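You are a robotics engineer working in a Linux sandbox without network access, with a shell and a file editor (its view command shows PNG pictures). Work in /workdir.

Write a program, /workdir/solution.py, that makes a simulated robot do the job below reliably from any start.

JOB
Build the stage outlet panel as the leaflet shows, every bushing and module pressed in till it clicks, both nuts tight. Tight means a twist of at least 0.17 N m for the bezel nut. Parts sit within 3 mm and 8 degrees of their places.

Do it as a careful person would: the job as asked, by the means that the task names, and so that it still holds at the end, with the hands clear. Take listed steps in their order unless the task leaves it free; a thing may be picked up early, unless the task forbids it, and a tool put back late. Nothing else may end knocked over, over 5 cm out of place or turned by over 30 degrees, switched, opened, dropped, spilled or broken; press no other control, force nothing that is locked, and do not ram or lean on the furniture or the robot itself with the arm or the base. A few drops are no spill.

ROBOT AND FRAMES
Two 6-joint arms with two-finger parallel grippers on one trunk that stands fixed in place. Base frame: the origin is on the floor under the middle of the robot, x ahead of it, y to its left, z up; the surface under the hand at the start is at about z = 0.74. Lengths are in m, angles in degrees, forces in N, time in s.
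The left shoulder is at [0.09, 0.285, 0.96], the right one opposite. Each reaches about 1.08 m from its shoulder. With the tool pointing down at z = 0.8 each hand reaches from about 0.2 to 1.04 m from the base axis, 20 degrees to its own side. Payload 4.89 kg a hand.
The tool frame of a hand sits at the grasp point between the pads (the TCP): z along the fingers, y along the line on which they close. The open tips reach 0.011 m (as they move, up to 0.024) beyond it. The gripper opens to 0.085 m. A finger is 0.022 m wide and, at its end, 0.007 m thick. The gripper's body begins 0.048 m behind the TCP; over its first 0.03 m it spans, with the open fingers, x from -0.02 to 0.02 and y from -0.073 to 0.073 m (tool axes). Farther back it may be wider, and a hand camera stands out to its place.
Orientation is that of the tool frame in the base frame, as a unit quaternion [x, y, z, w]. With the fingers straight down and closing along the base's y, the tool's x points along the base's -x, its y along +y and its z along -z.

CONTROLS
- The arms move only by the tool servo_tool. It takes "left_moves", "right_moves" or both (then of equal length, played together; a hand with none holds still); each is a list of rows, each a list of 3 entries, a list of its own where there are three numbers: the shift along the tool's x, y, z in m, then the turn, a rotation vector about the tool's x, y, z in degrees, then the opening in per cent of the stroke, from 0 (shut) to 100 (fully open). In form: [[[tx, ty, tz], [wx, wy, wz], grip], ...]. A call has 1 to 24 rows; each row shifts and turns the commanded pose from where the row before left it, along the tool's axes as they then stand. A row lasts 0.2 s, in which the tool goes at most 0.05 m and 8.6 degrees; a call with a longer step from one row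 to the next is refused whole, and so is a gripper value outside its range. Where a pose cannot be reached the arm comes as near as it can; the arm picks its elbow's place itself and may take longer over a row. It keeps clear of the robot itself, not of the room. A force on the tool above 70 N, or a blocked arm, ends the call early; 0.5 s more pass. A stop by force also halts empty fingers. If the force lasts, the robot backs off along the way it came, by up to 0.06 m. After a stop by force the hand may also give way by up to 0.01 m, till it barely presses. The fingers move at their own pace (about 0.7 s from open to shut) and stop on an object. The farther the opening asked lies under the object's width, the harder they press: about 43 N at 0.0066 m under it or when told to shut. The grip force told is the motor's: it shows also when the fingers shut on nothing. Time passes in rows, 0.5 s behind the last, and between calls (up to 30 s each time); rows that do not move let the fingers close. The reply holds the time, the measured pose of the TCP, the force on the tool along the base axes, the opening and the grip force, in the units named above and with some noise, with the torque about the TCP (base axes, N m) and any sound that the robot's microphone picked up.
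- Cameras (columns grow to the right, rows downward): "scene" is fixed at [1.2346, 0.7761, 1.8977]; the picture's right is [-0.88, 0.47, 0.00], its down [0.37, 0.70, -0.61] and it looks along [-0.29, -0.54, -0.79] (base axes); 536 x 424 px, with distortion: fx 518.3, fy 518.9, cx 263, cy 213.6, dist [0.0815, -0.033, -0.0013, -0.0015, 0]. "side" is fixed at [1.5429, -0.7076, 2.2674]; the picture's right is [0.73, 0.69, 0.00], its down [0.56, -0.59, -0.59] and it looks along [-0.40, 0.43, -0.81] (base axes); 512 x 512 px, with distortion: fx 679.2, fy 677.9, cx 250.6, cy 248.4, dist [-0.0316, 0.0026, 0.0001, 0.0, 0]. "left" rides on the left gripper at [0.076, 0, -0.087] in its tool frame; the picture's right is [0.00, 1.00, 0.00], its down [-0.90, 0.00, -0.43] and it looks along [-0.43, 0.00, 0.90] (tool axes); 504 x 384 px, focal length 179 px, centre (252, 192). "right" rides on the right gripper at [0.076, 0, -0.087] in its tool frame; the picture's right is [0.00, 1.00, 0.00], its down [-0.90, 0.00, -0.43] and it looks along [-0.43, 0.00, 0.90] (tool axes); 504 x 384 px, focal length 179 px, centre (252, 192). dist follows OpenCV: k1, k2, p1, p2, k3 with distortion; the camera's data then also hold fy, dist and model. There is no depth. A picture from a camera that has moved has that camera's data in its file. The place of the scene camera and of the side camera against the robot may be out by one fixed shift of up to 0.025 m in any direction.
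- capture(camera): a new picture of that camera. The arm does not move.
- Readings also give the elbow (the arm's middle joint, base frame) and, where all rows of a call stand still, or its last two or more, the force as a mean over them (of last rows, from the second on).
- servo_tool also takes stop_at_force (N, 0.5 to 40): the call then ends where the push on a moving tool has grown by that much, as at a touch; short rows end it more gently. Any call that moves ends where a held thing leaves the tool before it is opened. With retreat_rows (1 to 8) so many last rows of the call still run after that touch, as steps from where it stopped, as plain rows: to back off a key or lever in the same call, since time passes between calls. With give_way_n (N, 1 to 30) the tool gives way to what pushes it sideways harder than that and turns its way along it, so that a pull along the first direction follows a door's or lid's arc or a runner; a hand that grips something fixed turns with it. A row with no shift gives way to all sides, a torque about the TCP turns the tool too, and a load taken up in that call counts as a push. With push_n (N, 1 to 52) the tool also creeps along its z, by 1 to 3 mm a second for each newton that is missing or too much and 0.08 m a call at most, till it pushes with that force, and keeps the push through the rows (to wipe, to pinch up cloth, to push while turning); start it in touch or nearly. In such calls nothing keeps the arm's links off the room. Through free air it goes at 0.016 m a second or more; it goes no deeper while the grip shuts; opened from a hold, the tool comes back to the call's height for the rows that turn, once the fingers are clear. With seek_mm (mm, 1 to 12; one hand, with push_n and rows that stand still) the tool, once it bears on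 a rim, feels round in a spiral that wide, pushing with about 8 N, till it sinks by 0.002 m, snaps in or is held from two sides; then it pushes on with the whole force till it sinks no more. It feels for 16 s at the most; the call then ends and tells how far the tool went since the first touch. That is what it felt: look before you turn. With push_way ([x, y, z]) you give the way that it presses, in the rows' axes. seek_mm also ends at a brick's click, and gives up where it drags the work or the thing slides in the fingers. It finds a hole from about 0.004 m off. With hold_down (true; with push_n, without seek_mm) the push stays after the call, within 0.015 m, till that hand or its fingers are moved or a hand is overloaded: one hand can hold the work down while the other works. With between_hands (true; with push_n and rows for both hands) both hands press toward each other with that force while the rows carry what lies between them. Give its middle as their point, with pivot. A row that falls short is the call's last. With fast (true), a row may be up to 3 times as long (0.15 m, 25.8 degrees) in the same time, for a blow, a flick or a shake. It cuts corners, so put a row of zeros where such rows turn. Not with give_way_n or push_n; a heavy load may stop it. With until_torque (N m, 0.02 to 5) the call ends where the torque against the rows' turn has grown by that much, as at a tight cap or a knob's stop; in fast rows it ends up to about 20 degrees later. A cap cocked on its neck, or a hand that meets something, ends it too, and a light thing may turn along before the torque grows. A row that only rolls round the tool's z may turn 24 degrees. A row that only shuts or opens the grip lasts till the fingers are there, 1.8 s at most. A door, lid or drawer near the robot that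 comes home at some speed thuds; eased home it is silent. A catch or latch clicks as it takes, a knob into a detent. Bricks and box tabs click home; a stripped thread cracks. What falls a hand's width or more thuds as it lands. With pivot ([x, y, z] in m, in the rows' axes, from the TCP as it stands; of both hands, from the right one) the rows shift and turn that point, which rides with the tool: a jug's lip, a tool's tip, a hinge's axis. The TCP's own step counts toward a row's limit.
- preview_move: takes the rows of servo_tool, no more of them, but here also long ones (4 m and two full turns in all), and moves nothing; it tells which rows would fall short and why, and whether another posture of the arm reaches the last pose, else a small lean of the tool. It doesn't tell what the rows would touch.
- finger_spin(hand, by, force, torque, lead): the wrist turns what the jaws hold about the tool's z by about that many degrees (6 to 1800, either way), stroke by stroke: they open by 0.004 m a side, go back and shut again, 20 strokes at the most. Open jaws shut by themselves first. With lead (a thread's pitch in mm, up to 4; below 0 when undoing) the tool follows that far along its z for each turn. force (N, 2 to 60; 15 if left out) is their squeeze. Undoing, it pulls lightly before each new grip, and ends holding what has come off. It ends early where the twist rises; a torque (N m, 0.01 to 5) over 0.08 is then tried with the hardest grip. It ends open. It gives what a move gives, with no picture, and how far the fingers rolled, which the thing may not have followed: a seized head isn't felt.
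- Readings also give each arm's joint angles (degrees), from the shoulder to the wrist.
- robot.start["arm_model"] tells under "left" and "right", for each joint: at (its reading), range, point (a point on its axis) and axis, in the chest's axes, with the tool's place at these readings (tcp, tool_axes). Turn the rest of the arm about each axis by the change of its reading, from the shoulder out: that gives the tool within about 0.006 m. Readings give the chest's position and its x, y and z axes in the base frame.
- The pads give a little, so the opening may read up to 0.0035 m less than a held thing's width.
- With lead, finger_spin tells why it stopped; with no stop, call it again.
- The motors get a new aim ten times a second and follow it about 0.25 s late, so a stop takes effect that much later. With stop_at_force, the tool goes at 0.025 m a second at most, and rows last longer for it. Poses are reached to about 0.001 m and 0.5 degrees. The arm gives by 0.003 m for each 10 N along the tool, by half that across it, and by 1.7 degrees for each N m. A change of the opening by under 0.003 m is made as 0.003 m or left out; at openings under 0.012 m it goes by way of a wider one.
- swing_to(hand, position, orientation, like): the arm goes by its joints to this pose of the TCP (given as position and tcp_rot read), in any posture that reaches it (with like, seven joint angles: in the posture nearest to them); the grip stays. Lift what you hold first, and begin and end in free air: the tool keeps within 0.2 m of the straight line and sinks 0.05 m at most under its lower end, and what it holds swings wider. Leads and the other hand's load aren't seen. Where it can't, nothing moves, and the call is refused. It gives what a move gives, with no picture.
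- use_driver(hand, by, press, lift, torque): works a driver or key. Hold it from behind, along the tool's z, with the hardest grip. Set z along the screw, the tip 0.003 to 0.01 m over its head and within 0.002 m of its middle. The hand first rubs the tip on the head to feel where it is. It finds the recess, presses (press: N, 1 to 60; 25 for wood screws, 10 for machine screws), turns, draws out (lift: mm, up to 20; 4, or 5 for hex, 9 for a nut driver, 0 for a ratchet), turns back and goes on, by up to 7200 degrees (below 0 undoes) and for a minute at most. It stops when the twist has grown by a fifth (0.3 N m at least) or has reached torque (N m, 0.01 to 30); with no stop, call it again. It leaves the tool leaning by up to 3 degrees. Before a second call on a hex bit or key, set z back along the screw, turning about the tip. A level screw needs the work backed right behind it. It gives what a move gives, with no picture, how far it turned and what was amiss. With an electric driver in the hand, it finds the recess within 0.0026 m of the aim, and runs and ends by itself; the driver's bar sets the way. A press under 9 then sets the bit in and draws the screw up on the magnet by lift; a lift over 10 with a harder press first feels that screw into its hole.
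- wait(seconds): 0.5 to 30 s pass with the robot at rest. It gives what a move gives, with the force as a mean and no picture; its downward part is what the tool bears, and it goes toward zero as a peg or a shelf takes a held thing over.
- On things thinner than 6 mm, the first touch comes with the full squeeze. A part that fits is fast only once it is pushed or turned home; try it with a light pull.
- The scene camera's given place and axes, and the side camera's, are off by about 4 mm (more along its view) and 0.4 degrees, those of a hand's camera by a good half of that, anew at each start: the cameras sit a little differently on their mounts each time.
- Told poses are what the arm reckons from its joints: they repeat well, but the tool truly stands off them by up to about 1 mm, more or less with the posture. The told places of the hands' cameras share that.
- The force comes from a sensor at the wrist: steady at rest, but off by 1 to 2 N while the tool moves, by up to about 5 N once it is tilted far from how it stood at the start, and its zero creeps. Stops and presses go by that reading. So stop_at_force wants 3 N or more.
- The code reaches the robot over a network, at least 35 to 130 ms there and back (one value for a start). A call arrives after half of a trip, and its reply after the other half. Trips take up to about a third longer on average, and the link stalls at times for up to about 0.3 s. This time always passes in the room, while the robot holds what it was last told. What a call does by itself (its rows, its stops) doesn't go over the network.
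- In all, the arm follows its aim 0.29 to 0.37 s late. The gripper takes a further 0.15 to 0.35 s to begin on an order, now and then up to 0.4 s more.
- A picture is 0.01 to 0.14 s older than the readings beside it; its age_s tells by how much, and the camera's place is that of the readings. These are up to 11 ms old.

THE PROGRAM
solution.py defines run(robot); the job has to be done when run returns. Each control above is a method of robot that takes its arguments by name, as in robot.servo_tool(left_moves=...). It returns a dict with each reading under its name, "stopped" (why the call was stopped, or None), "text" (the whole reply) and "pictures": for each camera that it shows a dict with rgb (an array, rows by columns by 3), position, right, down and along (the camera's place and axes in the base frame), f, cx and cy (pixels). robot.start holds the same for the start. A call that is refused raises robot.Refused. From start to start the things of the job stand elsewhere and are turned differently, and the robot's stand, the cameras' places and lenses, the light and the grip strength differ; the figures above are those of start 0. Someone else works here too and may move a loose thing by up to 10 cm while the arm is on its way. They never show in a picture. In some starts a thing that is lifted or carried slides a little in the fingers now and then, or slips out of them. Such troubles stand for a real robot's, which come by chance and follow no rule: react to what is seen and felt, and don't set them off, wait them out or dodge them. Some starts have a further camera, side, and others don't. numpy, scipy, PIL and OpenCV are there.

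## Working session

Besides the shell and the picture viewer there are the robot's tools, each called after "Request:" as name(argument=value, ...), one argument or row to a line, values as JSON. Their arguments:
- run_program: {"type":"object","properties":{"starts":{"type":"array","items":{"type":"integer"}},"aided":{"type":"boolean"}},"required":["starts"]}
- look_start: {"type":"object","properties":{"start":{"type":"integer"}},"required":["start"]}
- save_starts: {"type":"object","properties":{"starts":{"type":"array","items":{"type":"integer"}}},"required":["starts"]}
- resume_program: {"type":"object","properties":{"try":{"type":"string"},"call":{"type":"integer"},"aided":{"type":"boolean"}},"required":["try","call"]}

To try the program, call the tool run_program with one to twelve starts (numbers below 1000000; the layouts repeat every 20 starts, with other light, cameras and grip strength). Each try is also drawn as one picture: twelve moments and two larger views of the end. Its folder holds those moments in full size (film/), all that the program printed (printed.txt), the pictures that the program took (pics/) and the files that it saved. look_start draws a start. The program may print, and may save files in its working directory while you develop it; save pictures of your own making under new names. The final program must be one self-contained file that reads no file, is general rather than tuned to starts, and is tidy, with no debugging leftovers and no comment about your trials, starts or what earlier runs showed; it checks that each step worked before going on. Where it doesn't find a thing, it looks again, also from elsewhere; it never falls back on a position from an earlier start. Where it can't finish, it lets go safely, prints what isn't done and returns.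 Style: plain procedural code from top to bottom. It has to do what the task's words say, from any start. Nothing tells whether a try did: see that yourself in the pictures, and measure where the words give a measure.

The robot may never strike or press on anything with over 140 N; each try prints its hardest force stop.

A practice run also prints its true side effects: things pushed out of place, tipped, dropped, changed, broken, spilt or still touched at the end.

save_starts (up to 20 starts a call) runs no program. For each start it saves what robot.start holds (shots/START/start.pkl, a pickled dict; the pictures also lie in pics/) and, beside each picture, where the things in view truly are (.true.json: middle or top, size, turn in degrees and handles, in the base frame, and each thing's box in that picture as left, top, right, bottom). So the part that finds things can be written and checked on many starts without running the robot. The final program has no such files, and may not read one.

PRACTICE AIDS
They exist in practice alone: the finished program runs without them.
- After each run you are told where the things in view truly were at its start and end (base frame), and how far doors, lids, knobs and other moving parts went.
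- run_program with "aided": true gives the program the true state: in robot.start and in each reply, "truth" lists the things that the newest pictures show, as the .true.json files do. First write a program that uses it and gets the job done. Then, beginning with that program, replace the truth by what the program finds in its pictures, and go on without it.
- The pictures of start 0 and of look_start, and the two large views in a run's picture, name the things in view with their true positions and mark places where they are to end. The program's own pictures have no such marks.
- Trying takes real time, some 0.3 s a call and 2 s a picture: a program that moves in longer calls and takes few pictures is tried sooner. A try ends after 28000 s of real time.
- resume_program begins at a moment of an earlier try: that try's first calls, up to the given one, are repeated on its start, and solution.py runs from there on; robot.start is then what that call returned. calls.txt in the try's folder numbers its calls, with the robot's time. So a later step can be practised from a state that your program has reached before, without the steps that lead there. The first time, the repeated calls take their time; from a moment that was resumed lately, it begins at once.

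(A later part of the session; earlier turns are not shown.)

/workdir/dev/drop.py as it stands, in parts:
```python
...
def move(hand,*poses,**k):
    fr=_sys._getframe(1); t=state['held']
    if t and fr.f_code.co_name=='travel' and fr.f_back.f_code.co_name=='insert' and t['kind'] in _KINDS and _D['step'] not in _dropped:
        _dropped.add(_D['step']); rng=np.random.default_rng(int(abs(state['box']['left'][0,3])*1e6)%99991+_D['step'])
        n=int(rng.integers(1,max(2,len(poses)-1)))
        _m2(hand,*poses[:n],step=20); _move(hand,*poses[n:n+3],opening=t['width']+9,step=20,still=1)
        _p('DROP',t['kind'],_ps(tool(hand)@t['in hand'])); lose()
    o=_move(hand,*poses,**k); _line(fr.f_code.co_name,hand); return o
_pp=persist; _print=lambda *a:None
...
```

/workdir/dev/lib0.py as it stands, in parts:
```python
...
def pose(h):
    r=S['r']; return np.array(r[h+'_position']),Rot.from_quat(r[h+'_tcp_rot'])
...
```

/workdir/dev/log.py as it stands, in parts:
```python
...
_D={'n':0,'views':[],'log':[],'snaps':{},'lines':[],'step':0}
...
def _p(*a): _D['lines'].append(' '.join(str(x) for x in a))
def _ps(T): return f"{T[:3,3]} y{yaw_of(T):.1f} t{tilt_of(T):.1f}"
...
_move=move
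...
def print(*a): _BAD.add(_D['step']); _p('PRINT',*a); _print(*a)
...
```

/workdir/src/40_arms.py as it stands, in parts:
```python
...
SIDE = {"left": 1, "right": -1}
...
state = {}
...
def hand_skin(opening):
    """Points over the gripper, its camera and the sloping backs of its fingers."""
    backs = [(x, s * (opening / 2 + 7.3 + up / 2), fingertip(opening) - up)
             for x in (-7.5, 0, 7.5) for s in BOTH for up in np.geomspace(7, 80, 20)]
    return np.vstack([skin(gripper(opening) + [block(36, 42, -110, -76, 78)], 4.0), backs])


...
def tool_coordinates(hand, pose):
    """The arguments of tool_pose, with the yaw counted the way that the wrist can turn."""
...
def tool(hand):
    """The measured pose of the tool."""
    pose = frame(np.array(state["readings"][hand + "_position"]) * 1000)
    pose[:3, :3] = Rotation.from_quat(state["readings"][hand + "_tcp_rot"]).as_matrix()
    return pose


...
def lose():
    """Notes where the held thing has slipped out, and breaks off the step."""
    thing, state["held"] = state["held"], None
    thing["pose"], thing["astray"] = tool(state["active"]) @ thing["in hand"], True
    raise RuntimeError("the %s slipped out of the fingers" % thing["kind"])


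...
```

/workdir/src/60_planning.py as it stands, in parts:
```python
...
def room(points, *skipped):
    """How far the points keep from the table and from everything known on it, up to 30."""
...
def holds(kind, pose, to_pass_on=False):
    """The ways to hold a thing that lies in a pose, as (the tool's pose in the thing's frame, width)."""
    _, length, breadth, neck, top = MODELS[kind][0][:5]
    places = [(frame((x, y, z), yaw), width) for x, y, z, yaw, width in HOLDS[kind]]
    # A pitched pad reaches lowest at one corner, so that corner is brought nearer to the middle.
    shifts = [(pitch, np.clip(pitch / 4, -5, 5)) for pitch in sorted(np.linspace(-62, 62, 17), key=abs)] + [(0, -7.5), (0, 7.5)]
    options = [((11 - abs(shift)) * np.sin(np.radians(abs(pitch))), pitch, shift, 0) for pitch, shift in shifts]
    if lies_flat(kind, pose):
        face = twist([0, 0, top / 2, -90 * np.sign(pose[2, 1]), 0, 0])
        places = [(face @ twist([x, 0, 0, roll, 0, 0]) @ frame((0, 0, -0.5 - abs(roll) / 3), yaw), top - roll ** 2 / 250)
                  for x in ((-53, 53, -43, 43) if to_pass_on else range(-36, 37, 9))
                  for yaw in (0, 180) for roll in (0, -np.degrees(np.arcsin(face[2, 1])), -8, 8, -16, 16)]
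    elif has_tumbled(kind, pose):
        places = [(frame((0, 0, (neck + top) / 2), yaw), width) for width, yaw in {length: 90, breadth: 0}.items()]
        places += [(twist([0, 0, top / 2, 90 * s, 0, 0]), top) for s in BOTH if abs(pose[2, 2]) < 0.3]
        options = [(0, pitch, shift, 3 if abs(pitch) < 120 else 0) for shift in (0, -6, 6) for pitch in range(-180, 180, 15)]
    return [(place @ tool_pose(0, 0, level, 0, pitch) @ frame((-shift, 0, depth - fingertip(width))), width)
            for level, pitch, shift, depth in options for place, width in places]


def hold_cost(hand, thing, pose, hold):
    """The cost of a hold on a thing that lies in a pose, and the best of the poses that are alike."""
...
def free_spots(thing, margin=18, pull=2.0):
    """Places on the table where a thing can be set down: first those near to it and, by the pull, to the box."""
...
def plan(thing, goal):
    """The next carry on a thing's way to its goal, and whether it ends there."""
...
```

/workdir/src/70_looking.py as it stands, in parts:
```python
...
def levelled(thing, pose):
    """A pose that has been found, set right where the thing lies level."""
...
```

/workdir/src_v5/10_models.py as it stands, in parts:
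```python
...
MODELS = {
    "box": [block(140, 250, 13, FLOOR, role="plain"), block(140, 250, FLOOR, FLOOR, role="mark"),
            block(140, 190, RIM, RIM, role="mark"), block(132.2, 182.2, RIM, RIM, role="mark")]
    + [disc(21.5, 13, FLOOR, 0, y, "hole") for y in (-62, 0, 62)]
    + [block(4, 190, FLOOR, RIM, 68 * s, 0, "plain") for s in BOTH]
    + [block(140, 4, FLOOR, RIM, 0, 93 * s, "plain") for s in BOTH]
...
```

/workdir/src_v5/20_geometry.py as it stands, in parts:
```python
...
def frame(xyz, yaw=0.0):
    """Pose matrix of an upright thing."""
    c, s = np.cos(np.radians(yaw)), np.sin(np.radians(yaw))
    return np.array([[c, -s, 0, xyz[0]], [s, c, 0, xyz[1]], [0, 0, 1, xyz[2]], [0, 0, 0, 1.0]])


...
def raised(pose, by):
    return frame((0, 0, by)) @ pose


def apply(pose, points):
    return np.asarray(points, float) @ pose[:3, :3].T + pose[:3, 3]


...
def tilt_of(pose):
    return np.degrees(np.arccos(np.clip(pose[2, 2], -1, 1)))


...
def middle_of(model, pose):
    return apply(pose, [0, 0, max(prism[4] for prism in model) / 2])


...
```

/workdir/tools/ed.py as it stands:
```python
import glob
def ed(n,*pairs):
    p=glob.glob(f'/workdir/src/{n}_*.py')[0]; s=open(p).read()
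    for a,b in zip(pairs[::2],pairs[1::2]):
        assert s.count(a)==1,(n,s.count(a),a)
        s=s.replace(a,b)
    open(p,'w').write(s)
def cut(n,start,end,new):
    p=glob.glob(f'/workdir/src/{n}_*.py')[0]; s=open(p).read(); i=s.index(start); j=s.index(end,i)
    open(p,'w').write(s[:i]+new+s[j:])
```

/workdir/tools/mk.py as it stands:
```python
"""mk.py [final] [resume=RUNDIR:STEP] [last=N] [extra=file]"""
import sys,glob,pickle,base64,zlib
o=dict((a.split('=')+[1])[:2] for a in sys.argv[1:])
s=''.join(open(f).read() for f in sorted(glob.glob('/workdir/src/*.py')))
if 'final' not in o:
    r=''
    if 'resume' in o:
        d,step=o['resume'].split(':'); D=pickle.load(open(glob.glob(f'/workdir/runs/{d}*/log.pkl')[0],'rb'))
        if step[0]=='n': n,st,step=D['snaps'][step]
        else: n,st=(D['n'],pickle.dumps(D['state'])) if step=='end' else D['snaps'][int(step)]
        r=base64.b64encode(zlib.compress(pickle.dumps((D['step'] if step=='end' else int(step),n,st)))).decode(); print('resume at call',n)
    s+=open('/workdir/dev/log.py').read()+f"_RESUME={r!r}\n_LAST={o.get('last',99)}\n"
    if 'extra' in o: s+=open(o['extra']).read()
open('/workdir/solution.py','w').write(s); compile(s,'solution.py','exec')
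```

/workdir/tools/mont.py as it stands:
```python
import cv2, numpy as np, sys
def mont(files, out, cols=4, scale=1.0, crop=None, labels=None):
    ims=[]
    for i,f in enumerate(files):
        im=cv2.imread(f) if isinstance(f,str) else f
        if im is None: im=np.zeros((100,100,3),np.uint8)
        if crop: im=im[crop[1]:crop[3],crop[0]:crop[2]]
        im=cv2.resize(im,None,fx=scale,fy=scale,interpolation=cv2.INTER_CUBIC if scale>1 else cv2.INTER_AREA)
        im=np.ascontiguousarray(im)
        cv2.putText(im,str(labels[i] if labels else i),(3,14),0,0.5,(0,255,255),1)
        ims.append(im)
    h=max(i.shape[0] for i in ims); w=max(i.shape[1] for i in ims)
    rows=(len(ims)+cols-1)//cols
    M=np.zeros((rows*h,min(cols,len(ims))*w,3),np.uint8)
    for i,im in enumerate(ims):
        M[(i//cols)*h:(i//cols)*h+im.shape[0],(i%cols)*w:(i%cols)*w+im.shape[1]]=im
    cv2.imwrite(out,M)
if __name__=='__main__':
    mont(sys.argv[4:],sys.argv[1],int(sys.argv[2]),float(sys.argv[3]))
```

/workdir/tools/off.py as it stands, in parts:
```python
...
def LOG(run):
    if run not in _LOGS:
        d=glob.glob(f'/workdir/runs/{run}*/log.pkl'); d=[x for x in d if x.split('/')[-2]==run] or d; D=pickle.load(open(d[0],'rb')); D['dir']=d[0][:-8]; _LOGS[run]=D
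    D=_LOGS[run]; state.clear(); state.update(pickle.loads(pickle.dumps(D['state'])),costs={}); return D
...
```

```bash
cd /workdir && cat > /tmp/e.py <<'EOF'
exec(open('/workdir/tools/ed.py').read())
ed(60,'''-8, 8, -16, 16)]
''','''-8, 8, -16, 16)]
        # Only a pad's corner reaches low enough for so thin an edge.
        options = [option for option in options if abs(option[1]) > 10]
''')
EOF
python3 /tmp/e.py; cat > /tmp/t.py <<'EOF'
exec(open('/workdir/tools/off.py').read())
for run,step,k in (('025_start35',5,0),('027_start37',4,0),('027_start33',5,2),('027_start33',5,3),('027_start33',5,4)):
    D=LOG(run); n0=D['snaps'][step][0]
    r=[r for r in D['recog'] if r[0][0]>n0 and r[4]>0.8][k]; raw=[v for v in D['views'] if v['n']==r[0][0]][0]; state['things']=[dict(t) for t in raw['things']]; state['held']=None
    t=state['things'][r[1]]; pose=levelled(t,r[3]); t['pose']=pose; t0=time.time()
    c,last=plan(t,state['box']['left']@frame((0,-31,16))); print(run,middle_of(MODELS['strip'],pose),round(tilt_of(pose)),c['cost'],last,c.get('hand'),c.get('hold') and (c['hold'][0][0,3],c['hold'][1],tool_coordinates(c['hand'],c['start']@c['hold'][0])),round(time.time()-t0))
    if c['cost']>99:
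        rows=[(room(apply(raised(pose@g,3),hand_skin(w+5)),t),g[0,3],*tool_coordinates('right',pose@g)[3:],min(hold_cost(h,t,pose,(g,w))[0] for h in SIDE)) for g,w in holds('strip',pose)+holds('strip',pose,True) if abs((pose@g)[2,1])<0.6]
        print(np.array(sorted(rows,reverse=True)[:8:2]), len(free_spots(t,40)),len(free_spots(t)))
EOF
python3 /tmp/t.py
```

```text
025_start35 [864.26 -36.88 765.59] 65 inf True None None 3
[[  1.4  -31.56  26.62 -15.61 -18.27    inf]
 [  1.36 -28.5   25.97 -22.64 -21.63    inf]
 [  1.3  -25.58  25.3  -29.71 -24.88    inf]
 [  1.17 -15.62  27.26  -8.64 -14.81    inf]] 20 20
027_start37 [861.8   18.89 766.68] 60 10.736853689673428 False left (-6.618701928842318, 38.476, array([853.36,  18.24, 785.1 ,  35.47,  -3.  , -19.48])) 3
027_start33 [865.26 -69.34 766.25] 90 inf True None None 3
[[ -0.61  34.43 181.73 -30.99  -0.93    inf]
 [ -0.63  29.35 181.73 -15.49  -0.47    inf]
 [ -0.64  31.39 181.73 -23.24  -0.7     inf]
 [ -0.7   38.35 181.73 -15.49  -0.47    inf]] 12 20
027_start33 [865.18 -57.36 766.65] 90 inf True None None 4
[[  0.92  38.38 179.11 -15.34 -15.96    inf]
 [  0.72  29.38 179.11 -15.34 -15.96    inf]
 [  0.68  40.62 183.49  16.05 -15.24    inf]
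 [  0.63  31.44  -2.01 -23.19 -15.63    inf]] 12 20
027_start33 [865.16 -55.75 766.85] 90 19.26767723565213 True left (38.56081034765787, 38.476, array([903.71, -50.24, 785.63,   3.5 ,  23.59, -15.03])) 1
```

```bash
cd /workdir && sed -i 's/-8, 8, -16, 16)\]/-8, 8, -16, 16, -24, 24)]/' src/60_planning.py && python3 - <<'EOF'
s=open('/workdir/dev/drop.py').read()
i=s.index("    if t and fr.f_code.co_name=='travel'"); j=s.index("    o=_move(hand,*poses,**k)")
s=s[:i]+'''    if t and fr.f_code.co_name=='carry_to' and fr.f_back.f_code.co_name=='insert' and t['kind'] in _KINDS and _D['step'] not in _dropped:
        rng=np.random.default_rng(int(abs(state['box']['left'][0,3])*1e6)%99991+_D['n'])
        if rng.random()<0.4 or 'stop_at_force' in k:
            _dropped.add(_D['step']); _move(hand,opening=t['width']+6,still=2)
            _p('DROP',t['kind'],_ps(tool(hand)@t['in hand'])); lose()
'''+s[j:]
open('/workdir/dev/x5.py','w').write(s)
EOF
python3 tools/mk.py extra=dev/x5.py
```

```text
(no output)
```

Request:
run_program(
  starts=[40,41,42,43],
  aided=true,
)

```text
start 40: the program ran to its end; ended at 2892 s after 1176 calls; force stops 0; side effects: none; picture: runs/029_start40/film.png
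truly, at the start (base frame, m): barrier strip middle [0.935, -0.275, 0.765], turned 90.0 degrees; barrier strip middle [0.895, -0.275, 0.765], turned 90.0 degrees; power faceplate middle [0.875, 0.294, 0.751], turned 86.0 degrees; audio faceplate middle [0.927, 0.426, 0.751], turned 122.0 degrees; data faceplate middle [0.934, 0.185, 0.751], turned 76.0 degrees; panel bezel middle [0.762, -0.283, 0.745], turned 85.0 degrees; cable bushing middle [0.682, 0.051, 0.749], turned 59.0 degrees; cable bushing middle [0.72, -0.024, 0.749], turned 120.0 degrees; cable bushing middle [0.743, 0.094, 0.749], turned 113.0 degrees; power module middle [0.732, 0.158, 0.756], turned 92.0 degrees; power module middle [0.675, 0.185, 0.756], turned 90.0 degrees; audio module middle [0.803, 0.184, 0.756], turned 108.0 degrees; audio module middle [0.769, 0.239, 0.756], turned 93.0 degrees; audio module middle [0.668, 0.261, 0.756], turned 60.0 degrees; audio module middle [0.756, 0.315, 0.756], turned 83.0 degrees; data module middle [0.819, 0.398, 0.756], turned 106.0 degrees
truly, at the end (base frame, m): barrier strip middle [0.865, -0.031, 0.776], turned 0.0 degrees; barrier strip middle [0.865, 0.031, 0.775], turned 0.0 degrees; power faceplate middle [0.866, -0.06, 0.801], turned 90.0 degrees; audio faceplate middle [0.866, 0.001, 0.801], turned 90.0 degrees; data faceplate middle [0.865, 0.061, 0.801], turned 90.0 degrees; panel bezel middle [0.864, 0.001, 0.805], turned 90.0 degrees; cable bushing middle [0.865, 0.0, 0.757], turned -26.0 degrees; cable bushing middle [0.865, -0.062, 0.757], turned -149.0 degrees; cable bushing middle [0.865, 0.062, 0.757], turned 18.0 degrees; power module middle [0.902, -0.06, 0.795], turned 90.0 degrees; power module middle [0.83, -0.06,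 0.795], turned 91.0 degrees; audio module middle [0.902, -0.013, 0.795], turned 89.0 degrees; audio module middle [0.902, 0.016, 0.795], turned 100.0 degrees; audio module middle [0.83, 0.016, 0.795], turned 90.0 degrees; audio module middle [0.83, -0.013, 0.795], turned 95.0 degrees; data module middle [0.901, 0.061, 0.794], turned 90.0 degrees

start 41: the program ran to its end; ended at 3614 s after 1172 calls; force stops 0; side effects: none; picture: runs/029_start41/film.png
truly, at the start (base frame, m): barrier strip middle [0.935, -0.275, 0.765], turned 90.0 degrees; barrier strip middle [0.895, -0.275, 0.765], turned 90.0 degrees; power faceplate middle [1.003, 0.29, 0.751], turned 73.0 degrees; audio faceplate middle [0.872, 0.422, 0.751], turned 88.0 degrees; data faceplate middle [0.906, 0.192, 0.751], turned 89.0 degrees; panel bezel middle [0.745, -0.349, 0.745], turned 95.0 degrees; cable bushing middle [0.858, -0.181, 0.749], turned 104.0 degrees; cable bushing middle [0.732, -0.088, 0.749], turned 65.0 degrees; cable bushing middle [0.707, 0.063, 0.749], turned 62.0 degrees; power module middle [0.769, 0.127, 0.756], turned 90.0 degrees; power module middle [0.759, 0.194, 0.756], turned 83.0 degrees; audio module middle [0.815, 0.297, 0.756], turned 120.0 degrees; audio module middle [0.756, 0.303, 0.756], turned 77.0 degrees; audio module middle [0.702, 0.259, 0.756], turned 76.0 degrees; audio module middle [0.747, 0.245, 0.756], turned 97.0 degrees; data module middle [0.642, 0.287, 0.756], turned 59.0 degrees
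truly, at the end (base frame, m): barrier strip middle [0.865, -0.031, 0.776], turned 0.0 degrees; barrier strip middle [0.865, 0.031, 0.776], turned 0.0 degrees; power faceplate middle [0.866, -0.06, 0.801], turned 90.0 degrees; audio faceplate middle [0.866, 0.001, 0.801], turned 90.0 degrees; data faceplate middle [0.866, 0.062, 0.802], turned 90.0 degrees; panel bezel middle [0.865, -0.001, 0.805], turned 90.0 degrees; cable bushing middle [0.865, -0.062, 0.757], turned -155.0 degrees; cable bushing middle [0.865, 0.0, 0.757], turned 3.0 degrees; cable bushing middle [0.865, 0.062, 0.757], turned 137.0 degrees; power module middle [0.902, -0.06, 0.794], turned 90.0 degrees; power module middle [0.83, -0.06, 0.794], turned 90.0 degrees; audio module middle [0.902, 0.016, 0.795], turned 92.0 degrees; audio module middle [0.83, -0.013, 0.795], turned 92.0 degrees; audio module middle [0.83, 0.016, 0.795], turned 90.0 degrees; audio module middle [0.902, -0.013, 0.795], turned 90.0 degrees; data module middle [0.902, 0.062, 0.795], turned 90.0 degrees

start 42: the program ran to its end; ended at 2784 s after 1079 calls; force stops 0; side effects: none; picture: runs/029_start42/film.png
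truly, at the start (base frame, m): barrier strip middle [0.935, -0.275, 0.765], turned 90.0 degrees; barrier strip middle [0.895, -0.275, 0.765], turned 90.0 degrees; power faceplate middle [0.872, 0.295, 0.751], turned 92.0 degrees; audio faceplate middle [0.989, 0.391, 0.751], turned 97.0 degrees; data faceplate middle [0.925, 0.191, 0.751], turned 71.0 degrees; panel bezel middle [0.768, -0.338, 0.745], turned 91.0 degrees; cable bushing middle [0.857, -0.14, 0.749], turned 118.0 degrees; cable bushing middle [0.712, -0.089, 0.749], turned 76.0 degrees; cable bushing middle [0.753, 0.035, 0.749], turned 65.0 degrees; power module middle [0.736, 0.19, 0.756], turned 85.0 degrees; power module middle [0.652, 0.201, 0.756], turned 115.0 degrees; audio module middle [0.799, 0.17, 0.756], turned 117.0 degrees; audio module middle [0.827, 0.373, 0.756], turned 65.0 degrees; audio module middle [0.76, 0.251, 0.756], turned 76.0 degrees; audio module middle [0.663, 0.315, 0.756], turned 105.0 degrees; data module middle [0.816, 0.421, 0.756], turned 85.0 degrees
truly, at the end (base frame, m): barrier strip middle [0.865, -0.031, 0.775], turned 0.0 degrees; barrier strip middle [0.866, 0.031, 0.776], turned 0.0 degrees; power faceplate middle [0.865, -0.061, 0.801], turned 90.0 degrees; audio faceplate middle [0.866, -0.001, 0.801], turned 90.0 degrees; data faceplate middle [0.866, 0.062, 0.801], turned 90.0 degrees; panel bezel middle [0.864, 0.0, 0.805], turned 90.0 degrees; cable bushing middle [0.865, 0.0, 0.757], turned 49.0 degrees; cable bushing middle [0.865, -0.062, 0.757], turned -12.0 degrees; cable bushing middle [0.865, 0.062, 0.757], turned -23.0 degrees; power module middle [0.901, -0.061, 0.795], turned 91.0 degrees; power module middle [0.829, -0.061, 0.795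], turned 91.0 degrees; audio module middle [0.902, -0.016, 0.795], turned 90.0 degrees; audio module middle [0.829, 0.013, 0.795], turned 82.0 degrees; audio module middle [0.901, 0.013, 0.795], turned 94.0 degrees; audio module middle [0.83, -0.016, 0.795], turned 91.0 degrees; data module middle [0.83, 0.062, 0.795], turned 90.0 degrees

start 43: the program ran to its end; ended at 2061 s after 792 calls; force stops 0; side effects: none; picture: runs/029_start43/film.png
truly, at the start (base frame, m): barrier strip middle [0.935, -0.275, 0.765], turned 90.0 degrees; barrier strip middle [0.895, -0.275, 0.765], turned 90.0 degrees; power faceplate middle [0.903, 0.296, 0.751], turned 90.0 degrees; audio faceplate middle [0.892, 0.427, 0.751], turned 79.0 degrees; data faceplate middle [0.877, 0.198, 0.751], turned 74.0 degrees; panel bezel middle [0.769, -0.294, 0.745], turned 86.0 degrees; cable bushing middle [0.717, -0.063, 0.749], turned 88.0 degrees; cable bushing middle [0.772, -0.081, 0.749], turned 108.0 degrees; cable bushing middle [0.744, 0.017, 0.749], turned 75.0 degrees; power module middle [0.679, 0.057, 0.756], turned 96.0 degrees; power module middle [0.742, 0.134, 0.756], turned 79.0 degrees; audio module middle [0.759, 0.246, 0.756], turned 99.0 degrees; audio module middle [0.793, 0.296, 0.756], turned 115.0 degrees; audio module middle [0.675, 0.151, 0.756], turned 83.0 degrees; audio module middle [0.633, 0.269, 0.756], turned 63.0 degrees; data module middle [0.772, 0.35, 0.756], turned 55.0 degrees
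truly, at the end (base frame, m): barrier strip middle [0.865, -0.031, 0.776], turned 0.0 degrees; barrier strip middle [0.865, 0.03, 0.775], turned 0.0 degrees; power faceplate middle [0.864, -0.062, 0.802], turned 90.0 degrees; audio faceplate middle [0.865, 0.0, 0.801], turned 90.0 degrees; data faceplate middle [0.865, 0.06, 0.801], turned 90.0 degrees; panel bezel middle [0.864, 0.001, 0.805], turned 90.0 degrees; cable bushing middle [0.865, 0.0, 0.757], turned 32.0 degrees; cable bushing middle [0.865, -0.062, 0.757], turned 33.0 degrees; cable bushing middle [0.865, 0.062, 0.757], turned -15.0 degrees; power module middle [0.828, -0.062, 0.795], turned 90.0 degrees; power module middle [0.9, -0.062, 0.795], turned 90.0 degrees; audio module middle [0.901, -0.015, 0.795], turned 108.0 degrees; audio module middle [0.901, 0.014, 0.795], turned 93.0 degrees; audio module middle [0.829, -0.015, 0.795], turned 89.0 degrees; audio module middle [0.829, 0.014, 0.795], turned 93.0 degrees; data module middle [0.901, 0.06, 0.794], turned 90.0 degrees
```

```bash
cd /workdir; python3 tools/sum.py 029; for s in 40 41 42 43; do grep -c -i -E "heard.*(snap|click)" runs/029_start$s/log.txt; done
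```

```text
## 029_start40
1 bushing : OUT (865,63,748 t2 1.10)
2 bushing : OUT (865,-62,749 t1 1.10)
3 bushing : OUT (865,0,748 t0 1.21)
4 strip : SLID OUT (865,34,755 t5 1.06)
5 strip : OUT (863,-29,778 t7 1.10) SLID
6 data : OUT (864,62,789 t0 0.84)
7 audio : OUT (956,249,742 t6 1.08) OUT (865,0,789 t0 0.86)
8 power : OUT (865,-60,790 t0 0.88)
9 audio : OUT (900,-14,780 t1 0.93)
10 audio : OUT (900,15,779 t1 0.85)
11 audio : OUT x10 notthere (829,-13,779 t2 0.89)
12 audio : OUT (699,250,749 t81 1.02) SLID OUT (697,249,749 t82 1.05) SLID OUT (829,16,779 t1 0.90)
13 data : OUT (900,62,779 t0 1.21)
14 data : OUT (830,62,779 t0 1.20 ERR72 t0)
15 power : OUT (900,-60,779 t1 1.25)
16 power : OUT (832,-61,781 t9 0.89) SLID
17 bezel : OUT (865,1,799 t1 1.17)
18 nut : OUT (895,-99,826 t179 1.15) OUT (865,-184,739 t1 1.26)
19 nut : notthere (896,-90,826 t179 1.19) SLID OUT (865,110,814 t2 1.21)
22 screw : The panel is built and
## 029_start41
1 bushing : OUT (865,62,749 t0 1.12)
2 bushing : OUT (866,-62,752 t1 1.02 ERR3 t0) SLID
3 bushing : notthere (734,-89,740 t3 0.98) OUT (865,0,749 t0 1.21)
4 strip : OUT (866,33,755 t2 1.18)
5 strip : SLID OUT (868,-31,757 t2 1.07 ERR3 t0)
6 data : OUT (866,62,790 t0 0.88)
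7 audio : OUT (865,1,790 t0 0.95)
8 power : OUT (865,-62,793 t1 0.87 ERR3 t0)
9 audio : OUT x12 notthere (905,-14,781 t4 0.84 ERR3 t0)
10 audio : OUT (902,16,779 t1 0.93)
11 audio : OUT (830,-13,783 t2 0.93 ERR4 t0) notthere (830,-14,783 t2 0.94 ERR4 t0) SLID
12 audio : OUT (830,17,779 t1 0.96)
13 data : OUT (901,62,779 t1 1.22)
14 data : OUT (829,63,779 t2 1.21 ERR73 t0)
15 power : OUT (903,-62,780 t0 1.25)
16 power : OUT (830,-60,782 t3 1.06)
17 bezel : OUT (866,0,801 t0 1.08)
18 nut : OUT (866,-110,818 t2 0.98) is not on its stud (866,-110,814 t3 1.17)
19 nut : OUT (865,110,816 t1 1.19) is not on its stud (826,76,809 t14 1.17)
22 screw : The panel is built and
## 029_start42
1 bushing : OUT (865,62,750 t3 1.13)
2 bushing : OUT (865,-62,749 t1 1.11)
3 bushing : OUT (866,-1,750 t1 1.19)
4 strip : SLID OUT (866,29,757 t1 1.02)
5 strip : OUT (865,-29,755 t3 1.20)
6 data : OUT (865,61,791 t0 0.89)
7 audio : OUT (865,0,790 t0 0.97)
8 power : OUT (865,-62,790 t0 0.93)
9 audio : OUT (902,-16,779 t2 0.92)
10 audio : OUT (902,14,780 t1 0.91)
11 audio : OUT x12 notthere x1 (827,-15,795 t22 0.84)
12 audio : OUT (831,159,750 t81 1.06) OUT (831,12,780 t1 0.93)
13 data : OUT (901,61,780 t0 1.21 ERR372 t0)
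14 data : OUT (830,62,780 t1 1.20)
15 power : OUT (901,-61,779 t0 1.26)
16 power : OUT (830,-62,779 t1 1.24)
17 bezel : OUT (865,-1,801 t0 1.09)
18 nut : OUT (865,-110,815 t0 1.23)
19 nut : fingers missed  (1086,-291,738 t0 1.27) DRAG there is no hold on  (1086,-291,739 t0 1.26) OUT (865,109,816 t2 1.14)
22 screw : The panel is built and
## 029_start43
1 bushing : OUT (865,63,749 t2 1.10)
2 bushing : OUT (865,-63,750 t1 1.10)
3 bushing : SLID OUT (866,0,748 t0 1.23)
4 strip : OUT (867,29,764 t4 0.98)
5 strip : OUT (865,-30,756 t1 1.23)
6 data : OUT (865,60,790 t0 0.86)
7 audio : OUT (865,0,790 t0 0.91)
8 power : OUT (865,-62,790 t0 0.99)
9 audio : OUT (900,-15,779 t1 0.91)
10 audio : OUT (901,15,779 t1 0.89)
11 audio : OUT (829,-15,779 t1 0.90)
12 audio : OUT (830,15,779 t1 0.90)
13 data : OUT (900,61,779 t0 1.23)
14 data : OUT (829,61,780 t1 1.21 ERR72 t0)
15 power : OUT (900,-62,779 t1 1.27)
16 power : OUT (828,-62,780 t0 1.23)
17 bezel : OUT (865,0,800 t0 1.14)
18 nut : OUT (865,-110,815 t0 1.23)
19 nut : OUT (865,110,815 t2 1.19)
22 screw : The panel is built and
11
11
11
11
```

```bash
cd /workdir && wc -l src/*.py && cat src/90_job.py && cat src/70_looking.py
```

```text
   13 src/00_head.py
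   99 src/10_models.py
  136 src/20_geometry.py
  126 src/30_fit.py
  151 src/40_arms.py
  303 src/50_finding.py
  280 src/60_planning.py
  206 src/70_looking.py
  255 src/80_handling.py
  117 src/90_job.py
 1686 total
# ------------------------------------------------------------------ the job

def is_at(thing, goal):
    off = inv(goal) @ thing["pose"]
    yaw = min(abs(wrap(yaw_of(off) + turn)) for turn in ALIKE.get(thing["kind"], [0]))
    size = max(MODELS[thing["kind"]][0][1:3])
    return norm(off[:2, 3]) < 3 and -9 < off[2, 3] < 2.5 and tilt_of(off) < 300 / size and yaw < 7.6


def mount(kind, base, place):
    """Takes one step toward having a thing of a kind in its place on another. Tells whether it is there."""
    goal, parts = base["pose"] @ place, [thing for thing in loose() if thing["kind"] == kind]
    for thing in parts:
        if thing.get("clicked") or is_at(thing, goal):
            thing["place"] = place
            if kind in CLICKING and not thing.get("clicked"):
                press_home(thing)
            thing["placed"] = kind != "nut" or screw(thing, False)
            return thing["placed"]

    def effort(part):
        way = norm(part["pose"][:3, 3] - goal[:3, 3]) / 100
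        in_the_way = (abs(apply(inv(things("box")[0]["pose"]), part["pose"][:3, 3])[:2]) < (70, 95)).all()
        return way if in_the_way else way + min(plan_carry(part, part["pose"], goal)["cost"], 20) + 5

    for thing in sorted(parts, key=effort):
        carry, last = plan(thing, goal)
        if carry["cost"] < np.inf:
            break
    else:
        return drag(thing)
    thing["pose"] = carry["start"]
    if pick(thing, carry["hand"], carry["hold"]):
        if lies_flat(thing["kind"], thing["pose"]):
            carry = hand_over(carry["hand"], goal)
        if last:
            insert(carry["hand"], base, inv(base["pose"]) @ carry["end"])
        else:
            set_down(carry["hand"], carry["end"])
    return False


def free_hand():
    """After a mishap: sets down what the hand still holds, or else draws the hand back."""
    hand, thing = state["active"], state["held"]
    if hand:
        stand_back(OTHER[hand])
    if thing:
        hold, pose = (inv(thing["in hand"]), thing["width"]), tool(hand) @ thing["in hand"]
        thing["pose"] = pose
        stops = [resting(thing, spot, turned(yaw) @ (pose if tilt_of(pose) > 15 else turned(yaw_of(pose))))
                 for spot in free_spots(thing) for yaw in ((0, -45, 45, -90, 90) if thing["kind"] in TUMBLES else (0,))]
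        # A strip stands better where it came from than on the bare table.
        if thing["width"] < 5 and hold_cost(hand, thing, thing["taken from"], hold)[0] < np.inf:
            stops = []
        options = [hold_cost(hand, thing, stop, hold) for stop in [thing["taken from"]] + stops]
        set_down(hand, min(options, key=lambda option: option[0])[1])
    elif hand:
        move(hand, raised(state["aim"][hand], 20), step=10, still=2)
        settle(hand)


def persist(step, *arguments):
    """Repeats a step till it has worked, putting mishaps right in between. Tells whether it did."""
    mishap = False
    for _ in range(16):
        try:
            state["costs"] = {}
            if mishap:
                free_hand()
            mishap = False
            for thing in loose():
                if thing.get("astray") and not thing.get("clicked"):
                    search(thing)
            if step(*arguments):
                return True
        except (RuntimeError, state["robot"].Refused) as trouble:
            print("Trying again: %s." % trouble)
            mishap = True
    return False


def withdraw():
    if state["held"]:
        free_hand()
    if state["active"]:
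        park(state["active"])
    return True


def build():
    """Follows the leaflet. Gives the names of the steps that are not done."""
    steps = ([("bushing", "box", (0, y, FLOOR - 8)) for y in (62, -62, 0)]
             + [("strip", "box", (0, y, FLOOR)) for y in (31, -31)]
             + [(name + " plate", "box", (0, y, RIM - 6)) for name, y in (("data", 62), ("audio", 0), ("power", -62))]
             + [("audio module", "audio plate", (x, y, -12)) for x in (36, -36) for y in (-14.5, 14.5)]
             + [(name + " module", name + " plate", (x, 0, -12)) for name in ("data", "power") for x in (36, -36)]
             + [("bezel", "box", (0, 0, RIM + 4))]
             + [("nut", "box", (0, y, RIM + 14 + THREAD)) for y in (-110, 110)])
    found = persist(survey)
    for number, (kind, base, place) in enumerate(steps):
        if not (found and persist(mount, kind, things(base)[0], frame(place))):
            return [step[0] for step in steps[number:]] + ["tightening the nuts"]
    # One nut alone would lever the bezel up, so both are run down first; the first one tightened is checked again.
    first, second = sorted(things("nut"), key=lambda nut: -nut["pose"][1, 3])
    return [] if all(persist(screw, nut, True) for nut in (first, second, first)) else ["tightening the nuts"]


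def run(robot):
    state.update({"robot": robot, "readings": dict(robot.start), "things": [], "table": 740.0, "box": {},
                  "table colour": {}, "held": None, "pressed": None, "active": None,
                  "grip": {hand: 100.0 for hand in SIDE}, "mount": {hand: np.eye(4) for hand in SIDE}})
    state["aim"] = {hand: tool(hand) for hand in SIDE}
    missing = build()
    if not persist(withdraw):
        missing.append("taking the hands clear")
    print("Not done: %s." % ", ".join(missing) if missing else "The panel is built and both nuts are tight.")
# ------------------------------------------------------------------ looking

def look_from(hand, x, y, z, yaw=0, lean_x=0, lean_y=0):
    """A picture from near a pose given as for the left hand; the right hand takes its mirror image."""
    side = SIDE[hand]
    for aside in range(0, 200, 15):
        pose = tool_pose(x, side * (y + aside), z + aside / 3, side * yaw, lean_x, side * lean_y)
        if strain(hand, pose) < 3.5 and room(apply(pose, hand_skin(85))) > 20:
            break
    travel(hand, pose, 85)
    return look(hand)


def look_round(point, away):
    """Up to three pictures of a point from different sides."""
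    options, heights, points = {hand: [] for hand in SIDE}, skyline(30), hand_skin(85)
    for yaw, lean_x, lean_y in product((0, 70, -70, 140, -140), (-20, 0, 20, 40), (-28, 0, 28)):
        for extra in (0, 15, 30, 45, 70):
            pose = aimed_at(point, away + extra, yaw, lean_x, lean_y)
            if height_over(heights, apply(pose, points)) > 0:
                screened = any(hidden(MODELS[t["kind"]], t["pose"], [point], apply(pose, CAMERA))[0]
                               for t in things("box") + things("leaflet"))
                for hand in SIDE:
                    if strain(hand, pose) < 4 and strain(hand, raised(pose, 60)) < np.inf:
                        options[hand].append((strain(hand, pose) / 8 + abs(yaw) / 800 + extra / 300 + screened, pose))
                break
    hand, views = max(SIDE, key=lambda name: len(options[name])), []

    def merit(option):
        return min([norm(option[1][:3, 2] - view["tool"][:3, 2]) for view in views] or [-option[1][2, 2]]) - option[0]

    while options[hand] and len(views) < 3:
        options[hand].sort(key=merit)
        pose = options[hand].pop()[1]
        if way_to(hand, pose, 85):
            travel(hand, pose, 85)
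            views.append(look(hand))
    return views


def survey():
    """Finds the leaflet and the box, calibrates both cameras on the box and lists the parts."""
    state["things"], views = things("leaflet"), []
    for hand in SIDE:
        move(hand, raised(tool(hand), max(0, 1100 - tool(hand)[2, 3])), tool_pose(740, 330 * SIDE[hand], 1100), still=2)
        views.append(look(hand))
    foot = candidates(views, "leaflet", (560, 0, state["table"]), (130, 250), 1)[0][1]
    state["things"], views = [{"kind": "leaflet", "pose": foot @ twist([100, 0, 5, 0, 60, 0])}], []
    for hand in ("right", "left"):
        round_box = [look_from(hand, 820, 80, 960)]
        box = candidates(round_box, "box", (850, 0, state["table"]), (150, 200), 1)[0][1]
        state["things"] = things("leaflet") + [{"kind": "box", "pose": box}]
        x, y, z = box[0, 3], SIDE[hand] * box[1, 3], box[2, 3] + 140
        for place in ((x - 15, y + 90, z, 90), (x + 5, y + 50, z, 0, 12), (x - 15, y + 20, z, -90, 0, -25),
                      (x - 65, y + 40, z, -150), (x - 15, y + 20, z, -150, 25, -10)):
            round_box.append(look_from(hand, *place))
        state["box"][hand] = things("box")[0]["pose"] = calibrate(hand, round_box, box)
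        views += round_box[:3] + [look_from(hand, *place) for place in (
            (960, 300, 920, 0, 12), (830, 330, 930), (690, 330, 930), (760, 120, 930))]
    if norm(state["box"]["left"][:3, 3] - state["box"]["right"][:3, 3]) > 5:
        raise RuntimeError("the two cameras disagree on the box")
    state["table"] = np.mean([box[2, 3] for box in state["box"].values()])
    for kind, count in COUNTS.items():
        for score, pose in candidates(views, kind, (850, 0, state["table"]), (330, 560), count + 12):
            if score > 0.35 and len(things(kind)) < count and is_vacant(kind, pose):
                pose = raised(pose, 5.5 * (kind == "strip"))
                near = sorted(views, key=lambda view: norm(view["pose"][:3, 3] - pose[:3, 3]))[:4]
                state["things"].append({"kind": kind, "pose": fit(near, MODELS[kind], pose, (3, 3, 0, 0, 0, 3))[0]})
    if things("strip"):
        middle = np.mean([strip["pose"][:2, 3] for strip in things("strip")], axis=0)
        state["things"].append({"kind": "rack", "pose": frame((*middle, state["table"]), yaw_of(things("strip")[0]["pose"]))})
    for kind, count in COUNTS.items():
        for _ in range(count - len(things(kind))):
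            state["things"].append({"kind": kind, "pose": raised(state["box"]["left"], -100), "astray": True})
    return True


def sightings(views, thing, spot, reach):
    """Rough poses near a spot where views agree on a thing's colour and something bears it, the likeliest first."""
    kind, heights, found = thing["kind"], skyline(0, thing, *things("leaflet")), []
    model, _, levels, _ = LOOKS[kind]
    cut = skin(model[:1], 6.0) * [1, 1, 0] + [0, 0, np.mean(levels)]
    for level in (-32, -18, 0, 16, 34, 50, 66) if views else ():
        for score, pose in candidates(views, kind, (*spot, state["table"] + level), (reach, reach), 8):
            points = apply(pose, cut)
            over = points[:, 2] - heights[cells_of(points)]
            seen = sum(in_sight(view, points, [(MODELS["leaflet"], things("leaflet")[0]["pose"])]).mean() for view in views)
            on_table = (abs(pose[:2, 3] - (820, 0)) < (330, 660)).all()
            if score > 0.15 and over.min() < 36 and over.max() > 0 and seen > len(views) / 2 and on_table:
                found.append((score, pose))
    return [pose for _, pose in sorted(found, key=lambda option: -option[0])]


def levelled(thing, pose):
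    """A pose that has been found, set right where the thing lies level."""
    kind, model = thing["kind"], MODELS[thing["kind"]]
    if kind == "strip" and pose[2, 2] < 0:
        pose = pose @ twist([0, 0, model[0][4], 180, 0, 0])
    turn = turned(yaw_of(pose)) @ twist([0, 0, 0, 90 * np.sign(pose[2, 1]) * lies_flat(kind, pose), 0, 0])
    level = frame(middle_of(model, pose) - middle_of(model, turn)) @ turn
    return level if abs(apply(level - pose, skin(model, 8.0))).max() < 1.8 else pose


def search(thing):
    """Looks for a thing that is not where it was: first round there and on the box, then all over the table."""
    kind, model, last = thing["kind"], MODELS[thing["kind"]], thing["pose"]
    spots, tried = sorted(product((700, 980), range(-440, 441, 220)), key=lambda spot: norm(spot - last[:2, 3])), []
    tiles = product((-35, 35), (-105, -35, 35, 105)) if kind in TUMBLES else product([0], (-65, 0, 65))
    on_box = [things("box")[0]["pose"] @ frame((x, y, FLOOR)) for x, y in tiles]
    on_box.sort(key=lambda pose: norm(pose[:3, 3] - last[:3, 3]))
    heights = skyline(0, thing, *things("leaflet"))

    def views_of(spot, away):
        point = np.array([*spot, heights[cells_of(np.array([spot]))][0] + 12])
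        return [singled_out(view, thing) for view in look_round(point, away)]

    for spot in [last[:2, 3]] + spots:
        wide, seeds = views_of(spot, 250), []
        for seed in sightings(wide, thing, spot, 170):
            if all(norm(seed[:2, 3] - other[:2, 3]) > 30 for other in tried + seeds):
                seeds.append(seed)
        seeds, on_box = seeds[:2] + on_box, []
        for seed in seeds:
            tried.append(seed)
            close = views_of(seed[:2, 3], 115 + max(model[0][1:3]) / 2) or wide
            if close:
                thing["pose"] = (sightings(close, thing, seed[:2, 3], 30) + [seed])[-1 if kind in TUMBLES else 0]
                score, pose = recognise(close, thing, thing["pose"], last)
                if score > 0.8:
                    pose = levelled(thing, pose)
                    if kind not in TUMBLES and pose[:3, 0] @ last[:3, 0] < 0:
                        pose = pose @ turned(180)
                    # A thing that turns up where it was doubted is just hard to make out.
                    thing.update(pose=pose, astray=False, faint=norm(middle_of(model, pose) - middle_of(model, last)) < 2)
                    return
                thing["pose"] = last
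    thing["astray"] = False


def locate(thing, views):
    """Brings a thing's pose up to date, and breaks off the step if it is not where it was expected."""
    kind, model = thing["kind"], MODELS[thing["kind"]]
    plain = model[0][0] == "round" and not has_tumbled(kind, thing["pose"])
    leans = kind == "strip" and not lies_flat(kind, thing["pose"])
    pose, share = fit(views, model, thing["pose"], (2, 2, 0.3, 2 * leans, 0, 0 if plain else 3), around(thing))
    if share < (0.35 if thing.get("faint") else 0.62) or norm(pose[:3, 3] - thing["pose"][:3, 3]) > 5:
        thing["astray"] = True
        raise RuntimeError("the %s is not where it was" % kind)
    thing["pose"] = pose


def watch(view):
    """Breaks off the step if a loose thing that should be in plain sight is gone."""
    for thing in loose():
        points = apply(thing["pose"], skin(MODELS[thing["kind"]][:1], 6.0))
        if (norm(points.mean(0) - view["pose"][:3, 3]) < 260 and in_sight(view, points, around(thing)).mean() > 0.9
                and sample(singled_out(view, thing)["told apart"], project(view, points)).mean() > 0.6
                and likeness([singled_out(view, thing)], thing["kind"], thing["pose"]) < 0.1):
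            thing["astray"] = not thing.get("faint")
    if any(thing.get("astray") for thing in loose()):
        raise RuntimeError("a part has been moved")


def side_view(hand, thing):
    """A picture from the idle hand of what is held over the box. The box ties the two arms' reckonings together."""
    idle = OTHER[hand]
    move(idle, aimed_at(thing["pose"][:3, 3], 260, 0, 5, 50 * SIDE[hand]), opening=40, still=2)
    view = look(idle)
    stand_back(idle)
    covers = [(gripper(opening_of(hand)), tool(hand))]
    box = fit([view], MODELS["box"], state["box"][idle], (1, 1, 0.5, 0, 0, 0.2), covers + around(things("box")[0]))[0]
    view["pose"] = state["box"][hand] @ inv(box) @ view["pose"]
    view["covers"] += covers
    return view


def check_hold(hand, needed=0.45):
    """Measures how the held thing sits in the fingers, and gives the picture."""
    thing, view = state["held"], look(hand)
    if opening_of(hand) < state["grip"][hand] * 0.85 + 1.2:
        lose()
    model, before = MODELS[thing["kind"]], view["tool"] @ thing["in hand"]
    thing["pose"], views = before, [view]
    # A hand's own camera sees a strip only edge-on.
    if thing["kind"] == "strip" and thing is state["pressed"]:
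        views.append(side_view(hand, thing))
    pose, share = fit(views, model, before, (0.7, 0.7, 0.15, 0.7, 0.7, 0 if model[0][0] == "round" else 1.5), around(thing))
    shift = norm(middle_of(model, pose) - middle_of(model, before))
    by_edges = thing["kind"] == "strip" and thing["width"] > 5
    if (share < 0.75 or shift > 1) and not by_edges:
        tips, merit = view["tool"] @ frame((0, 0, fingertip(view["opening"]))), share + 0.08 - 0.06 * shift
        for drop, x, pitch in product((0.5, 4, 7, 10), (0, -3, 3), (0,) if thing["kind"] in TUMBLES else (0, -6, 6)):
            guess = raised(tips @ twist([x, 0, 0, 0, pitch, 0]) @ inv(tips) @ before, -drop)
            slid, agreed = fit(views, model, guess, (1, 0.5, 2, 1, 2, 0.1 if model[0][0] == "round" else 1), around(thing), tips)
            aside, tilt = (middle_of(model, slid) - middle_of(model, before))[:2], tilt_of(inv(before) @ slid)
            worth = agreed - 0.04 * norm(aside) - 0.02 * min(tilt, 4)
            if worth > merit:
                pose, share, merit = slid, agreed, worth
    if share < needed:
        raise RuntimeError("the %s sits askew in the fingers" % thing["kind"])
    if share > 0.45:
        thing["pose"], thing["in hand"] = pose, inv(view["tool"]) @ pose
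    view["covers"].append((model, thing["pose"]))
    return view
```

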